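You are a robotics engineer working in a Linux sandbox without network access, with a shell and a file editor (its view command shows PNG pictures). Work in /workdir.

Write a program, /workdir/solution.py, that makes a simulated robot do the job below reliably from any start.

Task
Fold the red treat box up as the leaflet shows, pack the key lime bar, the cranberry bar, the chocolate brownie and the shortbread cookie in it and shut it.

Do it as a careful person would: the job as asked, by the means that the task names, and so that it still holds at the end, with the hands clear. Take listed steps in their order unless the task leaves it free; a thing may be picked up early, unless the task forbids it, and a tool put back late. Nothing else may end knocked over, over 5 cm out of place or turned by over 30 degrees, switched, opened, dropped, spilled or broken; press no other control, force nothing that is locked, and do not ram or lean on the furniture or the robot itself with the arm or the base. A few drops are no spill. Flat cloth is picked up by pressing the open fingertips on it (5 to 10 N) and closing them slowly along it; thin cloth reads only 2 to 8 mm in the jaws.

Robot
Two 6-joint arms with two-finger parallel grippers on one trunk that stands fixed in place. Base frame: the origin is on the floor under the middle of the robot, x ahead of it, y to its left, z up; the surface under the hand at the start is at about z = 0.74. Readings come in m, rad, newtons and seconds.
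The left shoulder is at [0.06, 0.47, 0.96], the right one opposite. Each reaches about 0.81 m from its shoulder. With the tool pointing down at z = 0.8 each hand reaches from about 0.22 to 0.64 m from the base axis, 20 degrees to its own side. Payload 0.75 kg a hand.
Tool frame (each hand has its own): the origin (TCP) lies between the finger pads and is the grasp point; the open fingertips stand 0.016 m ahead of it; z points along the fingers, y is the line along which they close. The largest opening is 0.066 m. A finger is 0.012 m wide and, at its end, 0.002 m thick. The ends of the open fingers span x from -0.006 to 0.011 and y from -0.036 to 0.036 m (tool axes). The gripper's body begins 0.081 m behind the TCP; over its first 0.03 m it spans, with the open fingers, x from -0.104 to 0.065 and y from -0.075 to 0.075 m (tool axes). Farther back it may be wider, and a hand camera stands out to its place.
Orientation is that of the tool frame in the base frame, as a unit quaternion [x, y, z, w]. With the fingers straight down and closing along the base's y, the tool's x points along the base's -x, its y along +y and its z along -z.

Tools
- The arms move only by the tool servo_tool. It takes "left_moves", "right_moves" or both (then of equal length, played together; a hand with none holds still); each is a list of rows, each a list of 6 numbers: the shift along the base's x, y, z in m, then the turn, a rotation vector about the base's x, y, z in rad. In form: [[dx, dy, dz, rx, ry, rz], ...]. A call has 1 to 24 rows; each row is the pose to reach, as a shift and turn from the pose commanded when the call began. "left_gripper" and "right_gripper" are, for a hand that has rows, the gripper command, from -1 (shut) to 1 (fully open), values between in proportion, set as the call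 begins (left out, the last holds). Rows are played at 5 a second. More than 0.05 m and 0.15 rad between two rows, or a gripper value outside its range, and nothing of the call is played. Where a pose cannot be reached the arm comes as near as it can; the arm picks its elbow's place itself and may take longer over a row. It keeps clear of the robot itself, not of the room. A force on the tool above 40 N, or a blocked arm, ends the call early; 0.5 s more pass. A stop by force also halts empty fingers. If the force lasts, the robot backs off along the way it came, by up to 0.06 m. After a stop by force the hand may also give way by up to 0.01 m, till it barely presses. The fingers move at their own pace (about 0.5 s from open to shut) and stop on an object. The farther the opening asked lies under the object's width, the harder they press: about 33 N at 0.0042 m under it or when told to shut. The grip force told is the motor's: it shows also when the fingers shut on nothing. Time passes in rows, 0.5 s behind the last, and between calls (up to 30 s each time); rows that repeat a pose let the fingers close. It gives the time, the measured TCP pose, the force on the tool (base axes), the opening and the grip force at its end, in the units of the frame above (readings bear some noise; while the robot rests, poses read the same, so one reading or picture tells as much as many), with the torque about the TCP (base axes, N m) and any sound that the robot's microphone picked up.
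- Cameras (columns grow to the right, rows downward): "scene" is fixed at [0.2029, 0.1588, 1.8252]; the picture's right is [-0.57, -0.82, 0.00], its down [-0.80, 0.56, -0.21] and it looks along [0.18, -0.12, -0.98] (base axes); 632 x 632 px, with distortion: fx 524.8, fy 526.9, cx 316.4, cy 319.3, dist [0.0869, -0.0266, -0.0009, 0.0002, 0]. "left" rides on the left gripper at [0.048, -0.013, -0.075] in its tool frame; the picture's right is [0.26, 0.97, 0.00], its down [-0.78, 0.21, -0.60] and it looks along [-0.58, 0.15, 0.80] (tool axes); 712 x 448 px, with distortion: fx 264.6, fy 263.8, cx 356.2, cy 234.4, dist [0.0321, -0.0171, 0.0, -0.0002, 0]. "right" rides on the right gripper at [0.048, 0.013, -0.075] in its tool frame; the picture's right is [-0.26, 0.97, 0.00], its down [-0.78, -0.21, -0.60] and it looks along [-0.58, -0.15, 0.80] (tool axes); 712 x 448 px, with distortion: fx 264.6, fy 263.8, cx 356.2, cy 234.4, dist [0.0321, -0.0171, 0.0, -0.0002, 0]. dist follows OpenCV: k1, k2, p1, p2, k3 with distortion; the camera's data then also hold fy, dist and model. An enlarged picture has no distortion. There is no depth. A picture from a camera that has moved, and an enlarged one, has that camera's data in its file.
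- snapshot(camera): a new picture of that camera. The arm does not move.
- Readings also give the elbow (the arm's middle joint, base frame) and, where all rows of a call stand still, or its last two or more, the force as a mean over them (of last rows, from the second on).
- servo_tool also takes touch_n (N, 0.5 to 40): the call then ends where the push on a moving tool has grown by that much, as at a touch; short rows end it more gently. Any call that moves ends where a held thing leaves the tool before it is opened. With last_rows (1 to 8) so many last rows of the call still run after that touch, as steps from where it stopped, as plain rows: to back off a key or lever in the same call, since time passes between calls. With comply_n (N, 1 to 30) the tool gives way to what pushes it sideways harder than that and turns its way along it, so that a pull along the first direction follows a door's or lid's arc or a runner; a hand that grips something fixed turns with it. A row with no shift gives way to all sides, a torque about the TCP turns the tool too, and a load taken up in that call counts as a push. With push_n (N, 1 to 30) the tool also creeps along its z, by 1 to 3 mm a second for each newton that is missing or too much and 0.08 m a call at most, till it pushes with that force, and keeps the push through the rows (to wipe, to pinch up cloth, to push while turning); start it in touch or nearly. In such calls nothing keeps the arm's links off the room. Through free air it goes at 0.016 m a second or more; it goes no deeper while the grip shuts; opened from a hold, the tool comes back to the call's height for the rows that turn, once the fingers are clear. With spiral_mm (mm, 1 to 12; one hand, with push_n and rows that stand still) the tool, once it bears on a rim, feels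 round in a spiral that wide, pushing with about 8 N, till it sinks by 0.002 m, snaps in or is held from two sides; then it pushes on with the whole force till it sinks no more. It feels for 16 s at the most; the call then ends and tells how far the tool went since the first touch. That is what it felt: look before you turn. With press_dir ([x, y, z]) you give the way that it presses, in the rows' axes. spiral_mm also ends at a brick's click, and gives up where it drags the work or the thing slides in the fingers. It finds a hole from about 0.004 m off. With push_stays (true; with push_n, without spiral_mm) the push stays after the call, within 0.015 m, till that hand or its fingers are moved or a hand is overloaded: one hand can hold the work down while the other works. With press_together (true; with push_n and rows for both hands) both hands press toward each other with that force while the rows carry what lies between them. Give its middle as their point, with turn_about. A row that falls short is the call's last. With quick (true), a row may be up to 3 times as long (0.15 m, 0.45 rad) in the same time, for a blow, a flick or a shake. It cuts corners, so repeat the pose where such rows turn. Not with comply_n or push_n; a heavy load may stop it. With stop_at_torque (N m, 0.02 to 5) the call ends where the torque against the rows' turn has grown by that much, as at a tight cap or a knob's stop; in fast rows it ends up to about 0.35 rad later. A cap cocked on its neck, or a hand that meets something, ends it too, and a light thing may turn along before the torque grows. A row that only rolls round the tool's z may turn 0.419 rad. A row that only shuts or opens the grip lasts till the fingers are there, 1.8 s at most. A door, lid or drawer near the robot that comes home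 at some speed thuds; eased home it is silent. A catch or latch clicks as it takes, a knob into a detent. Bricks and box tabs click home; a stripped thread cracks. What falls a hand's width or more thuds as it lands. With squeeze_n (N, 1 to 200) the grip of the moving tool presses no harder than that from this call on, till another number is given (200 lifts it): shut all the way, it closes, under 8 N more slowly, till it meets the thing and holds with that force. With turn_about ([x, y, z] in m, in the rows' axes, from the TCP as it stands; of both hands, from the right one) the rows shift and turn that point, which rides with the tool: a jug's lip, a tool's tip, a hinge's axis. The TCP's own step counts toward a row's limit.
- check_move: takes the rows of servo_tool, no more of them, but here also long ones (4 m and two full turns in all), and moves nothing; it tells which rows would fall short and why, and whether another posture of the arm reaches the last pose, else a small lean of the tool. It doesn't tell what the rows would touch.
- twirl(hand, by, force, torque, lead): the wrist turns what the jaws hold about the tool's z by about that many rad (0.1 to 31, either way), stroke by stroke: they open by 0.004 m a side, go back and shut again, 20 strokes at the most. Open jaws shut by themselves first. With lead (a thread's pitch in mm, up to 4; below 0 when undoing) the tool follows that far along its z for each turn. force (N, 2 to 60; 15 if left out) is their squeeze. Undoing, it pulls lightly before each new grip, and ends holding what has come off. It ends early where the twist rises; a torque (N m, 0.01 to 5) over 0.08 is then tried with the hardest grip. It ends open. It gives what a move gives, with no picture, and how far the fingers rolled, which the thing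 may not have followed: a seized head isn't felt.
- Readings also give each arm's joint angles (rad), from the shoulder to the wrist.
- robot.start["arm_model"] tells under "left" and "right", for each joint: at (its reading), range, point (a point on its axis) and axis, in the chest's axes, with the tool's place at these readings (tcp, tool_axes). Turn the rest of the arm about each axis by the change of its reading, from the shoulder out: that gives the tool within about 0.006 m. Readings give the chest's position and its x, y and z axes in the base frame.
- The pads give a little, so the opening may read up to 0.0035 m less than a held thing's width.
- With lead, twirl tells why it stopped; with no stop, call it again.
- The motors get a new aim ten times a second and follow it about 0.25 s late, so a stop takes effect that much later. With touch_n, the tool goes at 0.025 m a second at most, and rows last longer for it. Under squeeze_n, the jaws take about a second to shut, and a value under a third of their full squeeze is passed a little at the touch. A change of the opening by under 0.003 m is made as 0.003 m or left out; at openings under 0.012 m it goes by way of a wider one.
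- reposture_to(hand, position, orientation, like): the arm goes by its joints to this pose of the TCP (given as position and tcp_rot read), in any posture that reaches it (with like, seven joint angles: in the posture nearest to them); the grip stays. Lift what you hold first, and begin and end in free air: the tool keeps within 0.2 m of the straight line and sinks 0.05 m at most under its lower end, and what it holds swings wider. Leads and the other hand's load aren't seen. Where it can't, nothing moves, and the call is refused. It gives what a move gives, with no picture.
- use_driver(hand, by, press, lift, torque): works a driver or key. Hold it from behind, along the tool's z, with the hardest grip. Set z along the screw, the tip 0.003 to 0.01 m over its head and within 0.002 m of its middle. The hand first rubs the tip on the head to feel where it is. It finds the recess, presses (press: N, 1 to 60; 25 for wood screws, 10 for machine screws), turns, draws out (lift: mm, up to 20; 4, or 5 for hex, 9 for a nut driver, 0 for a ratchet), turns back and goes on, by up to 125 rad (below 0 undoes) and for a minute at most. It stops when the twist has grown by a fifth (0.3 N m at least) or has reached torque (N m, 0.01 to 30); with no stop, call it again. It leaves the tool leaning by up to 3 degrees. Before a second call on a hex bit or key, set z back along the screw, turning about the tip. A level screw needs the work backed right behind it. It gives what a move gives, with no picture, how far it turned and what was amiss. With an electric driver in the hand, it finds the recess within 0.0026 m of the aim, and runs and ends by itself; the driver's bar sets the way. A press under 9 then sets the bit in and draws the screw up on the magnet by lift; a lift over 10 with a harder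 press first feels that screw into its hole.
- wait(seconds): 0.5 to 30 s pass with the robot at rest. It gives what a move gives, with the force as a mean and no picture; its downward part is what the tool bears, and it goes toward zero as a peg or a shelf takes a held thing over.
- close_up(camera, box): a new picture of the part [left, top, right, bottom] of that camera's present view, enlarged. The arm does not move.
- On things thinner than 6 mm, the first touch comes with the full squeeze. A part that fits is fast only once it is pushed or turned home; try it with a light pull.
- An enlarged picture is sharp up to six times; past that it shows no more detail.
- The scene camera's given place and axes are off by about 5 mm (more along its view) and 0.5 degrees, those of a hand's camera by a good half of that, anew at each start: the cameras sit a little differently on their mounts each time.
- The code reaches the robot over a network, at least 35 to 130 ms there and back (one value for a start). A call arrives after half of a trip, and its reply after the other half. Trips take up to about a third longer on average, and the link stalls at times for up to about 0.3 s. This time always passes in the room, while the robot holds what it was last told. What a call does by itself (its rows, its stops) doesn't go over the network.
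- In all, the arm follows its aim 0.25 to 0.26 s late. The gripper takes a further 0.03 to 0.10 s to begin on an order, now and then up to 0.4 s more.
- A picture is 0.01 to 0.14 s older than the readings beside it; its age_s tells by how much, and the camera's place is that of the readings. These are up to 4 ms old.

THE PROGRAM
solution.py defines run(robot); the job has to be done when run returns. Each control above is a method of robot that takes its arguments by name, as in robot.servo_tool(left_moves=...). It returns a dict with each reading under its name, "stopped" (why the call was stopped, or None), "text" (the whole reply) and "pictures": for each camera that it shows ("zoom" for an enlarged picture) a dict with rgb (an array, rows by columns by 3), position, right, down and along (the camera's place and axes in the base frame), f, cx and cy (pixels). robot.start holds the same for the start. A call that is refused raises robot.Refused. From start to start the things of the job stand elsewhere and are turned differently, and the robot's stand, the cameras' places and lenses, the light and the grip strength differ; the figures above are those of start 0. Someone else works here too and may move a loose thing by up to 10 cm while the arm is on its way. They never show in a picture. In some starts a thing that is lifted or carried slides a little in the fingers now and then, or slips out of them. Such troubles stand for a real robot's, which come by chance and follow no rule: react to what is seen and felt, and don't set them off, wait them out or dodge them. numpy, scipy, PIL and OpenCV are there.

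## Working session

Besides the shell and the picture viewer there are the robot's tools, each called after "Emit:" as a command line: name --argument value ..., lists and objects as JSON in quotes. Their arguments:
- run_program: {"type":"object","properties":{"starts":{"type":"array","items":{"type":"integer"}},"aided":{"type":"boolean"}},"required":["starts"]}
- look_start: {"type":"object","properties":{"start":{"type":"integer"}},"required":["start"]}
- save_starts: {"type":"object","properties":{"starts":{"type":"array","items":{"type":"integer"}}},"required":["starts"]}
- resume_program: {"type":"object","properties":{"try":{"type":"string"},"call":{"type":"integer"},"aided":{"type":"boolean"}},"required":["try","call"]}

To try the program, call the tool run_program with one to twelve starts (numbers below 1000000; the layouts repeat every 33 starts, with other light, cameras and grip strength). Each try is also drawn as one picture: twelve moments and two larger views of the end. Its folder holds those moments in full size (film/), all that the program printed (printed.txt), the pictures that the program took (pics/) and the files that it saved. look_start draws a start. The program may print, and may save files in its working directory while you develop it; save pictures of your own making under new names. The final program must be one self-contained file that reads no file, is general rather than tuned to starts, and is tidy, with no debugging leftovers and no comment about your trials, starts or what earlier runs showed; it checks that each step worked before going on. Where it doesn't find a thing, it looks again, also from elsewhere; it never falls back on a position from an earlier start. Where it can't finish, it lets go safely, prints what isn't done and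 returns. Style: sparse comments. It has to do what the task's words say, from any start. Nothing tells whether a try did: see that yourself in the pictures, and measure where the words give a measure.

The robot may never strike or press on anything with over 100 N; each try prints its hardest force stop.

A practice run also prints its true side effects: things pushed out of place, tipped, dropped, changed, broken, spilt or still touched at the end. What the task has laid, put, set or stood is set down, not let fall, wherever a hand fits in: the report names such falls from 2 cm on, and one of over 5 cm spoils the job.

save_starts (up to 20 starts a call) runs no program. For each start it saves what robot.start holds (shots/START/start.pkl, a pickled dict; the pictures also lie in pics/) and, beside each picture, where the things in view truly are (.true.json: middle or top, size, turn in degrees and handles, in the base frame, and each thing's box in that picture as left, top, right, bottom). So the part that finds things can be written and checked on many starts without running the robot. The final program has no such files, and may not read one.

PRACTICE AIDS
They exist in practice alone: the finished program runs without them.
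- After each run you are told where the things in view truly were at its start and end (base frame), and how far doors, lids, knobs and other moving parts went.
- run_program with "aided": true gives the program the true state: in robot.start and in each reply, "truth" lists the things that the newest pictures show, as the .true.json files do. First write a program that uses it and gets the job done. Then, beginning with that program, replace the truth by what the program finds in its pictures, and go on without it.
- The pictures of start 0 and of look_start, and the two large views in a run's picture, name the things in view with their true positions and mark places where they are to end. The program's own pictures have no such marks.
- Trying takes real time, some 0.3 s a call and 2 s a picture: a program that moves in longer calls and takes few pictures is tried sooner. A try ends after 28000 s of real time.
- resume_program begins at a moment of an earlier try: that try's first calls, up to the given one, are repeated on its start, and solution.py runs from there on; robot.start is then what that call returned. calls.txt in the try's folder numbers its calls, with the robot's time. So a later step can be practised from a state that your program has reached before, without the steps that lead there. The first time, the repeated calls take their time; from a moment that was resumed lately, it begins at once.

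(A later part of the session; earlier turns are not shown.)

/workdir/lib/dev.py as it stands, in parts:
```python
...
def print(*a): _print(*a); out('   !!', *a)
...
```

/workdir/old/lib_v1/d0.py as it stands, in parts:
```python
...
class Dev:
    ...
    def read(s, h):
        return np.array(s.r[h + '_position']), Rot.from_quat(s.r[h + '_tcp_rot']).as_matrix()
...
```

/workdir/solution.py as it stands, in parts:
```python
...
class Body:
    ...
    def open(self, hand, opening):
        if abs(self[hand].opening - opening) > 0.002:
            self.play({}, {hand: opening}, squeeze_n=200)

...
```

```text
truly, at the end (base frame, m): red treat box middle [0.432, 0.094, 0.741], turned -179.0 degrees; key lime bar middle [0.469, 0.12, 0.752], turned 90.0 degrees; red treat box inside top [0.432, 0.093, 0.743], turned -179.0 degrees; cranberry bar middle [0.393, 0.118, 0.752], turned 91.0 degrees; chocolate brownie middle [0.465, 0.059, 0.752], turned 92.0 degrees; shortbread cookie middle [0.396, 0.048, 0.752], turned 114.0 degrees; red treat box wall top middle [0.43, 0.173, 0.789], turned to 94.6 degrees (shut 90.0, open 0.0); red treat box front wall middle [0.43, 0.176, 0.766], turned to 89.4 degrees (shut 90.0, open 0.0); red treat box right front ear middle [0.372, 0.171, 0.766], turned to 89.6 degrees (shut 90.0, open 0.0); red treat box inner wall middle [0.43, 0.169, 0.765], turned to 84.5 degrees (shut 90.0, open 0.0); red treat box lid flap middle [0.43, 0.164, 0.763], turned to 84.8 degrees (shut 90.0, open 0.0); red treat box left front ear middle [0.486, 0.174, 0.765], turned to 89.6 degrees (shut 90.0, open 0.0); red treat box lid middle [0.432, 0.087, 0.786], turned to 94.9 degrees (shut 90.0, open 0.0); red treat box right side middle [0.345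, 0.092, 0.766], turned to 89.8 degrees (shut 90.0, open 0.0); red treat box right lid wing middle [0.351, 0.088, 0.768], turned to 94.6 degrees (shut 90.0, open 0.0); red treat box left side middle [0.517, 0.096, 0.766], turned to 91.5 degrees (shut 90.0, open 0.0)
truly, parts that move: red treat box right back ear turns from 90 (shut) to 0 (open) degrees: 0 at the start, -46.9 to 158.3 on the way, 89.4 at the end; red treat box right lid wing turns from 90 (shut) to 0 (open) degrees: 0 at the start, 0 to 160 on the way, 94.6 at the end; red treat box back wall turns from 90 (shut) to 0 (open) degrees: -0 at the start, -0.9 to 90.5 on the way, 87.6 at the end; red treat box right side turns from 90 (shut) to 0 (open) degrees: 0 at the start, 0 to 151.3 on the way, 89.8 at the end; red treat box lid turns from 90 (shut) to 0 (open) degrees: 0 at the start, -0.8 to 94.9 on the way, 94.9 at the end; red treat box inner wall turns from 90 (shut) to 0 (open) degrees: 0 at the start, -0.1 to 108.1 on the way, 84.5 at the end; red treat box wall top turns from 90 (shut) to 0 (open) degrees: -0 at the start, -2.5 to 98.7 on the way, 94.6 at the end; red treat box right front ear turns from 90 (shut) to 0 (open) degrees: -0 at the start, -47 to 153 on the way, 89.6 at the end
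The box is folded, packed and shut.

start 68: the program ran to its end; ended at 1013 s after 539 calls; force stops 0; side effects: none; picture: runs/076_start68/film.png
truly, at the start (base frame, m): red treat box middle [0.414, 0.131, 0.741], turned -162.0 degrees; key lime bar middle [0.58, 0.328, 0.749], turned 107.0 degrees; red treat box inside top [0.414, 0.13, 0.743], turned -162.0 degrees; cranberry bar middle [0.451, 0.403, 0.749], turned -112.0 degrees; chocolate brownie middle [0.677, 0.378, 0.749], turned 140.0 degrees; shortbread cookie middle [0.557, -0.223, 0.749], turned 67.0 degrees; red treat box left front ear middle [0.485, 0.268, 0.741], turned to -0.0 degrees (shut 90.0, open 0.0); red treat box right back ear middle [0.341, -0.003, 0.741], turned to 0.0 degrees (shut 90.0, open 0.0); red treat box inner wall middle [0.364, 0.284, 0.741], turned to 0.0 degrees (shut 90.0, open 0.0); flashlight battery middle [0.495, 0.662, 0.889], turned -90.0 degrees; red treat box wall top middle [0.372, 0.258, 0.741], turned to -0.0 degrees (shut 90.0, open 0.0); red treat box front wall middle [0.381, 0.232, 0.741], turned to -0.0 degrees (shut 90.0, open 0.0); red treat box right lid wing middle [0.383, -0.099, 0.741], turned to 0.0 degrees (shut 90.0, open 0.0); red treat box right side middle [0.309, 0.097, 0.741], turned to 0.0 degrees (shut 90.0, open 0.0); red treat box back wall middle [0.447, 0.031, 0.741], turned to -0.0 degrees (shut 90.0, open 0.0); red treat box left side middle [0.519, 0.166, 0.741], turned to 0.0 degrees (shut 90.0, open 0.0)
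truly, at the end (base frame, m): red treat box middle [0.411, 0.081, 0.741], turned -177.0 degrees; key lime bar middle [0.445, 0.11, 0.752], turned 92.0 degrees; red treat box inside top [0.411, 0.079, 0.743], turned -177.0 degrees; cranberry bar middle [0.37, 0.103, 0.752], turned -87.0 degrees; chocolate brownie middle [0.446, 0.033, 0.752], turned 93.0 degrees; shortbread cookie middle [0.377, 0.038, 0.752], turned 102.0 degrees; red treat box wall top middle [0.407, 0.159, 0.789], turned to 94.6 degrees (shut 90.0, open 0.0); red treat box front wall middle [0.406, 0.162, 0.766], turned to 89.4 degrees (shut 90.0, open 0.0); red treat box lid flap middle [0.407, 0.151, 0.771], turned to 87.3 degrees (shut 90.0, open 0.0); red treat box inner wall middle [0.407, 0.155, 0.765], turned to 84.5 degrees (shut 90.0, open 0.0); red treat box left front ear middle [0.463, 0.162, 0.765], turned to 89.6 degrees (shut 90.0, open 0.0); red treat box right front ear middle [0.349, 0.156, 0.766], turned to 89.6 degrees (shut 90.0, open 0.0); red treat box lid middle [0.412, 0.074, 0.79], turned to 92.2 degrees (shut 90.0, open 0.0); red treat box left lid wing middle [0.491, 0.082, 0.771], turned to 95.5 degrees (shut 90.0, open 0.0); red treat box left side middle [0.497, 0.086, 0.766], turned to 91.4 degrees (shut 90.0, open 0.0); red treat box right lid wing middle [0.331, 0.072, 0.771], turned to 94.3 degrees (shut 90.0, open 0.0)
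truly, parts that move: red treat box left front ear turns from 90 (shut) to 0 (open) degrees: -0 at the start, -72.4 to 145.4 on the way, 89.6 at the end; red treat box right back ear turns from 90 (shut) to 0 (open) degrees: 0 at the start, -53.1 to 159.1 on the way, 90.8 at the end; red treat box inner wall turns from 90 (shut) to 0 (open) degrees: 0 at the start, 0 to 107.5 on the way, 84.5 at the end; red treat box wall top turns from 90 (shut) to 0 (open) degrees: -0 at the start, -2.4 to 98.8 on the way, 94.6 at the end; red treat box front wall turns from 90 (shut) to 0 (open) degrees: -0 at the start, -0.7 to 90.6 on the way, 89.4 at the end; red treat box right lid wing turns from 90 (shut) to 0 (open) degrees: 0 at the start, 0 to 159.2 on the way, 94.3 at the end; red treat box right side turns from 90 (shut) to 0 (open) degrees: 0 at the start, 0 to 153 on the way, 89.8 at the end; red treat box back wall turns from 90 (shut) to 0 (open) degrees: -0 at the start, -1.4 to 90.5 on the way, 87.5 at the end
The box is folded, packed and shut.

start 72: the program ran to its end; ended at 1087 s after 553 calls; force stops 0; side effects: none; picture: runs/076_start72/film.png
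truly, at the start (base frame, m): red treat box middle [0.409, 0.116, 0.741], turned 166.0 degrees; key lime bar middle [0.358, 0.38, 0.749], turned -28.0 degrees; red treat box inside top [0.408, 0.114, 0.743], turned 166.0 degrees; cranberry bar middle [0.62, 0.351, 0.749], turned -22.0 degrees; chocolate brownie middle [0.524, 0.341, 0.749], turned -155.0 degrees; shortbread cookie middle [0.569, -0.239, 0.749], turned -74.0 degrees; red treat box back wall middle [0.383, 0.013, 0.741], turned to -0.0 degrees (shut 90.0, open 0.0); red treat box lid middle [0.359, -0.085, 0.741], turned to 0.0 degrees (shut 90.0, open 0.0); red treat box right back ear middle [0.276, 0.04, 0.741], turned to 0.0 degrees (shut 90.0, open 0.0); red treat box right lid wing middle [0.26, -0.063, 0.741], turned to 0.0 degrees (shut 90.0, open 0.0); red treat box left lid wing middle [0.455, -0.112, 0.741], turned to 0.0 degrees (shut 90.0, open 0.0); red treat box left back ear middle [0.49, -0.013, 0.741], turned to 0.0 degrees (shut 90.0, open 0.0); red treat box lid flap middle [0.335, -0.178, 0.741], turned to 0.0 degrees (shut 90.0, open 0.0); red treat box right side middle [0.302, 0.143, 0.741], turned to 0.0 degrees (shut 90.0, open 0.0); flashlight battery middle [0.546, 0.63, 0.889], turned -90.0 degrees; red treat box left side middle [0.516, 0.089, 0.741], turned to 0.0 degrees (shut 90.0, open 0.0)
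truly, at the end (base frame, m): red treat box middle [0.417, 0.09, 0.741], turned 180.0 degrees; key lime bar middle [0.453, 0.114, 0.752], turned -91.0 degrees; red treat box inside top [0.417, 0.089, 0.743], turned 180.0 degrees; cranberry bar middle [0.376, 0.119, 0.752], turned -91.0 degrees; shortbread cookie middle [0.381, 0.049, 0.752], turned 18.0 degrees; red treat box wall top middle [0.417, 0.169, 0.789], turned to 92.0 degrees (shut 90.0, open 0.0); red treat box front wall middle [0.417, 0.172, 0.766], turned to 89.4 degrees (shut 90.0, open 0.0); red treat box right front ear middle [0.36, 0.169, 0.766], turned to 89.6 degrees (shut 90.0, open 0.0); red treat box lid flap middle [0.417, 0.161, 0.77], turned to 87.1 degrees (shut 90.0, open 0.0); red treat box inner wall middle [0.417, 0.165, 0.766], turned to 87.1 degrees (shut 90.0, open 0.0); red treat box left front ear middle [0.475, 0.169, 0.766], turned to 89.6 degrees (shut 90.0, open 0.0); red treat box lid middle [0.417, 0.083, 0.79], turned to 92.5 degrees (shut 90.0, open 0.0); red treat box right lid wing middle [0.337, 0.087, 0.771], turned to 95.7 degrees (shut 90.0, open 0.0); red treat box right side middle [0.33, 0.091, 0.766], turned to 89.4 degrees (shut 90.0, open 0.0); red treat box left lid wing middle [0.497, 0.086, 0.771], turned to 96.0 degrees (shut 90.0, open 0.0); red treat box left side middle [0.504, 0.09, 0.766], turned to 89.4 degrees (shut 90.0, open 0.0)
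truly, parts that move: red treat box back wall turns from 90 (shut) to 0 (open) degrees: -0 at the start, -0.6 to 90.5 on the way, 87.4 at the end; red treat box lid turns from 90 (shut) to 0 (open) degrees: 0 at the start, -0.5 to 92.5 on the way, 92.5 at the end; red treat box right back ear turns from 90 (shut) to 0 (open) degrees: 0 at the start, -40.4 to 157.4 on the way, 90.1 at the end; red treat box right lid wing turns from 90 (shut) to 0 (open) degrees: 0 at the start, 0 to 161.2 on the way, 95.7 at the end; red treat box left lid wing turns from 90 (shut) to 0 (open) degrees: 0 at the start, 0 to 162.6 on the way, 96 at the end; red treat box left back ear turns from 90 (shut) to 0 (open) degrees: 0 at the start, -52.4 to 153.7 on the way, 90 at the end; red treat box lid flap turns from 90 (shut) to 0 (open) degrees: 0 at the start, 0 to 121 on the way, 87.1 at the end; red treat box right side turns from 90 (shut) to 0 (open) degrees: 0 at the start, 0 to 149.6 on the way, 89.4 at the end
move the shortbread cookie aside: the shortbread cookie is no longer seen in its place
The box is folded, packed and shut.

start 75: the program ran to its end; ended at 1127 s after 578 calls; force stops 0; side effects: none; picture: runs/076_start75/film.png
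truly, at the start (base frame, m): red treat box middle [0.399, 0.143, 0.741], turned 165.0 degrees; key lime bar middle [0.613, 0.347, 0.749], turned -46.0 degrees; red treat box inside top [0.399, 0.141, 0.743], turned 165.0 degrees; cranberry bar middle [0.516, 0.334, 0.749], turned -16.0 degrees; chocolate brownie middle [0.402, 0.406, 0.749], turned -63.0 degrees; shortbread cookie middle [0.466, -0.259, 0.749], turned 55.0 degrees; red treat box lid middle [0.346, -0.056, 0.741], turned to -0.0 degrees (shut 90.0, open 0.0); red treat box back wall middle [0.372, 0.041, 0.741], turned to -0.0 degrees (shut 90.0, open 0.0); red treat box right lid wing middle [0.249, -0.033, 0.741], turned to 0.0 degrees (shut 90.0, open 0.0); red treat box left lid wing middle [0.443, -0.085, 0.741], turned to 0.0 degrees (shut 90.0, open 0.0); red treat box right back ear middle [0.266, 0.07, 0.741], turned to 0.0 degrees (shut 90.0, open 0.0); red treat box lid flap middle [0.322, -0.149, 0.741], turned to 0.0 degrees (shut 90.0, open 0.0); red treat box left back ear middle [0.479, 0.013, 0.741], turned to 0.0 degrees (shut 90.0, open 0.0); flashlight battery middle [0.546, 0.58, 0.889], turned -90.0 degrees; red treat box inner wall middle [0.441, 0.298, 0.741], turned to 0.0 degrees (shut 90.0, open 0.0); red treat box right front ear middle [0.32, 0.275, 0.741], turned to -0.0 degrees (shut 90.0, open 0.0)
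truly, at the end (base frame, m): red treat box middle [0.421, 0.088, 0.741], turned 179.0 degrees; key lime bar middle [0.456, 0.108, 0.752], turned -93.0 degrees; red treat box inside top [0.421, 0.086, 0.743], turned 179.0 degrees; cranberry bar middle [0.381, 0.113, 0.752], turned -93.0 degrees; chocolate brownie middle [0.452, 0.045, 0.752], turned 179.0 degrees; shortbread cookie middle [0.385, 0.046, 0.752], turned 59.0 degrees; red treat box wall top middle [0.423, 0.166, 0.789], turned to 94.4 degrees (shut 90.0, open 0.0); red treat box front wall middle [0.423, 0.17, 0.766], turned to 89.4 degrees (shut 90.0, open 0.0); red treat box right front ear middle [0.365, 0.167, 0.766], turned to 89.6 degrees (shut 90.0, open 0.0); red treat box lid flap middle [0.423, 0.158, 0.769], turned to 87.0 degrees (shut 90.0, open 0.0); red treat box inner wall middle [0.423, 0.163, 0.765], turned to 84.7 degrees (shut 90.0, open 0.0); red treat box left front ear middle [0.479, 0.165, 0.765], turned to 89.6 degrees (shut 90.0, open 0.0); flashlight battery middle [0.546, 0.58, 0.889], turned -90.0 degrees; red treat box lid middle [0.421, 0.081, 0.789], turned to 92.6 degrees (shut 90.0, open 0.0); red treat box right lid wing middle [0.341, 0.086, 0.771], turned to 94.7 degrees (shut 90.0, open 0.0); red treat box right side middle [0.335, 0.09, 0.766], turned to 89.8 degrees (shut 90.0, open 0.0)
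truly, parts that move: red treat box lid turns from 90 (shut) to 0 (open) degrees: -0 at the start, -0.5 to 92.6 on the way, 92.6 at the end; red treat box back wall turns from 90 (shut) to 0 (open) degrees: -0 at the start, -0.7 to 90.6 on the way, 87.5 at the end; red treat box right lid wing turns from 90 (shut) to 0 (open) degrees: 0 at the start, 0 to 159.4 on the way, 94.7 at the end; red treat box left lid wing turns from 90 (shut) to 0 (open) degrees: 0 at the start, 0 to 159.7 on the way, 94.6 at the end; red treat box right back ear turns from 90 (shut) to 0 (open) degrees: 0 at the start, -48.6 to 156.1 on the way, 91 at the end; red treat box lid flap turns from 90 (shut) to 0 (open) degrees: 0 at the start, 0 to 113.4 on the way, 87 at the end; red treat box left back ear turns from 90 (shut) to 0 (open) degrees: 0 at the start, -74.3 to 153.7 on the way, 90.1 at the end; red treat box inner wall turns from 90 (shut) to 0 (open) degrees: 0 at the start, 0 to 108.9 on the way, 84.7 at the end
The box is folded, packed and shut.

start 83: the program ran to its end; ended at 955 s after 519 calls; force stops 0; side effects: none; picture: runs/076_start83/film.png
truly, at the start (base frame, m): red treat box middle [0.447, 0.083, 0.741], turned 171.0 degrees; key lime bar middle [0.347, 0.37, 0.749], turned -166.0 degrees; red treat box inside top [0.447, 0.081, 0.743], turned 171.0 degrees; cranberry bar middle [0.489, 0.405, 0.749], turned -63.0 degrees; chocolate brownie middle [0.658, 0.317, 0.749], turned 81.0 degrees; shortbread cookie middle [0.392, -0.338, 0.749], turned -111.0 degrees; red treat box right back ear middle [0.322, -0.004, 0.741], turned to 0.0 degrees (shut 90.0, open 0.0); red treat box right lid wing middle [0.315, -0.108, 0.741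], turned to 0.0 degrees (shut 90.0, open 0.0); red treat box back wall middle [0.431, -0.021, 0.741], turned to -0.0 degrees (shut 90.0, open 0.0); red treat box lid middle [0.415, -0.121, 0.741], turned to 0.0 degrees (shut 90.0, open 0.0); red treat box right front ear middle [0.354, 0.206, 0.741], turned to -0.0 degrees (shut 90.0, open 0.0); red treat box right side middle [0.338, 0.1, 0.741], turned to 0.0 degrees (shut 90.0, open 0.0); red treat box lid flap middle [0.4, -0.216, 0.741], turned to 0.0 degrees (shut 90.0, open 0.0); red treat box inner wall middle [0.472, 0.241, 0.741], turned to 0.0 degrees (shut 90.0, open 0.0); red treat box wall top middle [0.468, 0.215, 0.741], turned to -0.0 degrees (shut 90.0, open 0.0); red treat box left lid wing middle [0.514, -0.139, 0.741], turned to 0.0 degrees (shut 90.0, open 0.0)
truly, at the end (base frame, m): red treat box middle [0.421, 0.097, 0.741], turned 179.0 degrees; key lime bar middle [0.461, 0.121, 0.752], turned -92.0 degrees; red treat box inside top [0.421, 0.095, 0.743], turned 179.0 degrees; chocolate brownie middle [0.451, 0.051, 0.752], turned -1.0 degrees; shortbread cookie middle [0.385, 0.058, 0.752], turned -112.0 degrees; red treat box wall top middle [0.422, 0.175, 0.789], turned to 94.5 degrees (shut 90.0, open 0.0); red treat box front wall middle [0.422, 0.179, 0.766], turned to 89.4 degrees (shut 90.0, open 0.0); red treat box right front ear middle [0.365, 0.176, 0.766], turned to 89.6 degrees (shut 90.0, open 0.0); red treat box lid flap middle [0.422, 0.167, 0.769], turned to 86.9 degrees (shut 90.0, open 0.0); red treat box inner wall middle [0.422, 0.172, 0.765], turned to 84.6 degrees (shut 90.0, open 0.0); red treat box left front ear middle [0.479, 0.174, 0.765], turned to 89.6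 degrees (shut 90.0, open 0.0); flashlight battery middle [0.546, 0.58, 0.889], turned -90.0 degrees; red treat box lid middle [0.421, 0.09, 0.789], turned to 92.8 degrees (shut 90.0, open 0.0); red treat box right lid wing middle [0.341, 0.094, 0.771], turned to 96.8 degrees (shut 90.0, open 0.0); red treat box right side middle [0.334, 0.098, 0.766], turned to 89.7 degrees (shut 90.0, open 0.0); red treat box left lid wing middle [0.501, 0.091, 0.771], turned to 95.0 degrees (shut 90.0, open 0.0)
truly, parts that move: red treat box right back ear turns from 90 (shut) to 0 (open) degrees: 0 at the start, -37 to 156.4 on the way, 89.5 at the end; red treat box right lid wing turns from 90 (shut) to 0 (open) degrees: 0 at the start, 0 to 163.2 on the way, 96.8 at the end; red treat box back wall turns from 90 (shut) to 0 (open) degrees: -0 at the start, -1.3 to 90.5 on the way, 87.4 at the end; red treat box lid turns from 90 (shut) to 0 (open) degrees: 0 at the start, -0.8 to 92.8 on the way, 92.8 at the end; red treat box right front ear turns from 90 (shut) to 0 (open) degrees: -0 at the start, -37 to 151.6 on the way, 89.6 at the end; red treat box right side turns from 90 (shut) to 0 (open) degrees: 0 at the start, 0 to 148.8 on the way, 89.7 at the end; red treat box lid flap turns from 90 (shut) to 0 (open) degrees: 0 at the start, 0 to 120.4 on the way, 86.9 at the end; red treat box inner wall turns from 90 (shut) to 0 (open) degrees: 0 at the start, 0 to 110.8 on the way, 84.6 at the end
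The box is folded, packed and shut.
```

```bash
cd /workdir && cmp solution.py old/solution_076.py && cmp solution.py runs/076_start83/solution.py && echo "same as tried" ; cat tools/ends.py; python3 tools/ends.py 076
```

```text
same as tried
import sys, glob, json, numpy as np, cv2, os
from PIL import Image, ImageDraw
runs=sorted(glob.glob(f'/workdir/runs/{sys.argv[1]}_start*'), key=lambda r:int(r.split('start')[-1]))
tiles=[]
for r in runs:
    js=sorted(glob.glob(r+'/pics/*.json'), key=lambda f:int(os.path.basename(f).split('_')[0]))
    C=[(f,json.load(open(f))) for f in js if 'true' not in f]
    def pos(c): return np.array(c['position'])
    ins=[f for f,c in C if ('left' in f or 'right' in f) and abs(pos(c)[0]-0.415)<0.05 and 0.12<abs(pos(c)[1])<0.27 and 0.9<pos(c)[2]<0.99]
    a=Image.open(ins[-1].replace('.json','.png')).convert('RGB')
    a=a.crop((186,0,526,300)).resize((249,220))
    last=[f for f,c in C if 'left' in f][-1]
    b=Image.open(last.replace('.json','.png')).convert('RGB'); A=np.array(b).astype(float)
    red=np.log(A[...,0]+6)-1.5*np.log(A[...,1]+6)+0.5*np.log(A[...,2]+6)>0.5
    n,lab,st,ce=cv2.connectedComponentsWithStats(red.astype(np.uint8)); k=1+np.argmax(st[1:,4]); cx,cy=ce[k]
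    b=b.crop((int(cx-100),int(cy-80),int(cx+100),int(cy+80))).resize((275,220),Image.LANCZOS)
    t=Image.new('RGB',(528,224)); t.paste(a,(0,0)); t.paste(b,(250,0)); ImageDraw.Draw(t).text((4,4),r.split('/')[-1],fill='yellow'); tiles.append(t)
W=3; S=Image.new('RGB',(528*W,224*((len(tiles)+W-1)//W)))
for i,t in enumerate(tiles): S.paste(t,(528*(i%W),224*(i//W)))
S.save('/workdir/view/ends.png')
```

View /workdir/view/ends.png

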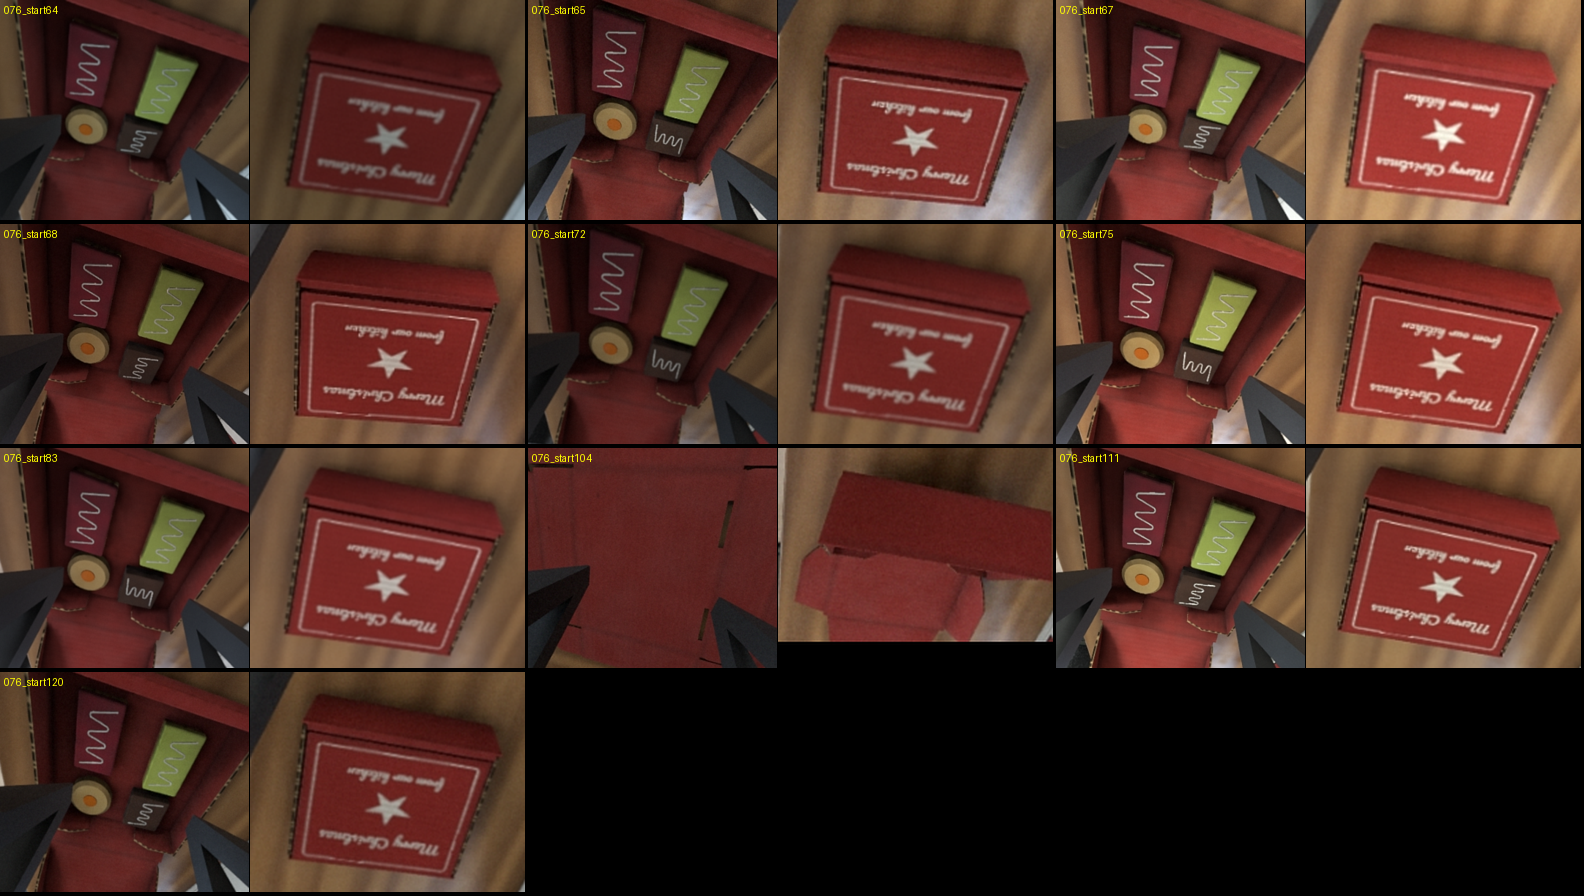

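View /workdir/runs/076_start104/film.png

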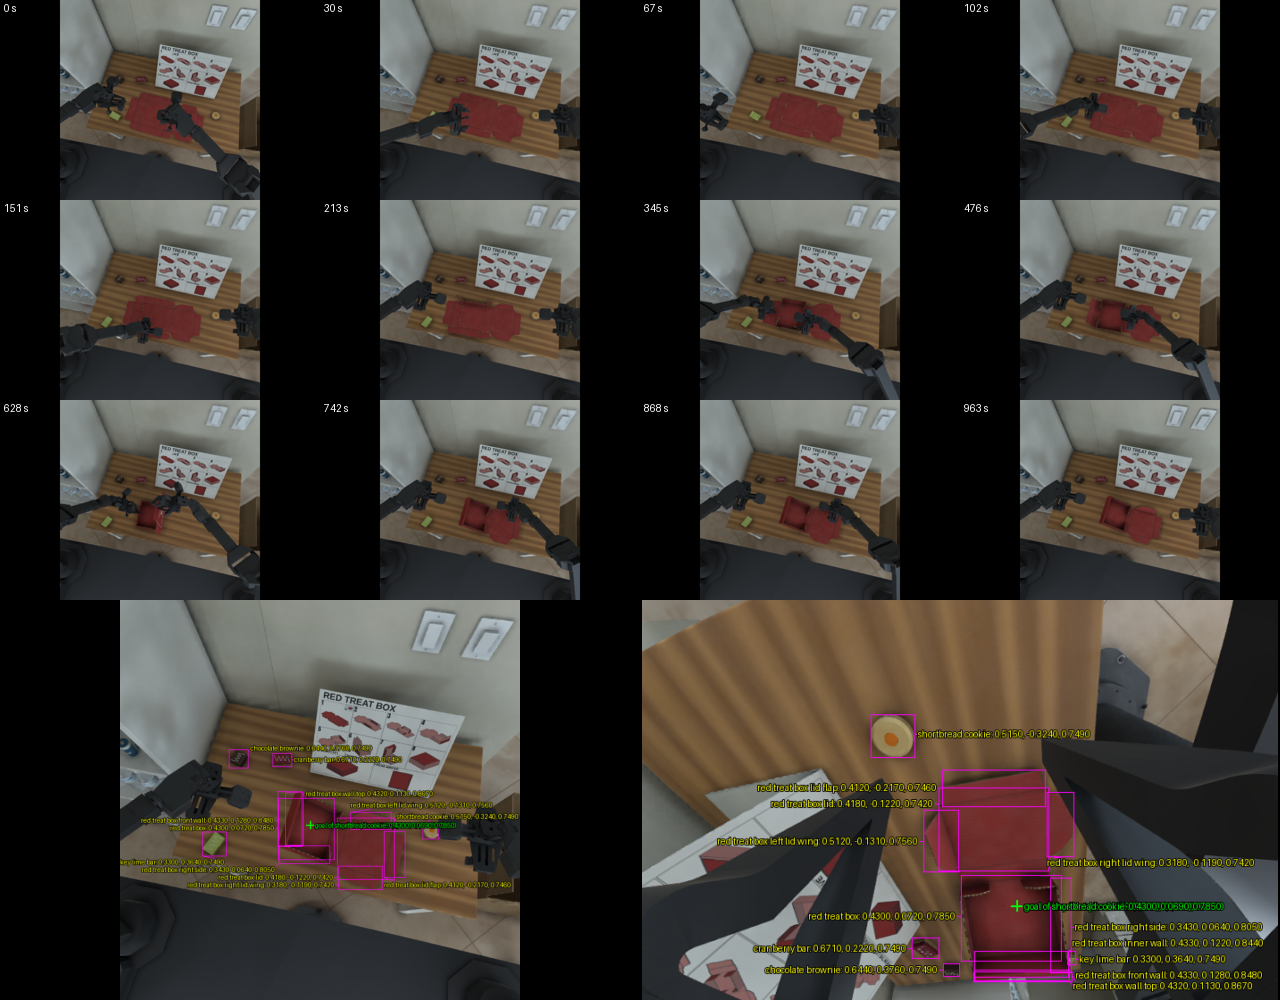

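```bash
cd /workdir && cmp solution.py old/solution_076.py && echo identical; python3 -c "import ast;ast.parse(open('solution.py').read());print('parses')"
```

```text
identical
parses
```

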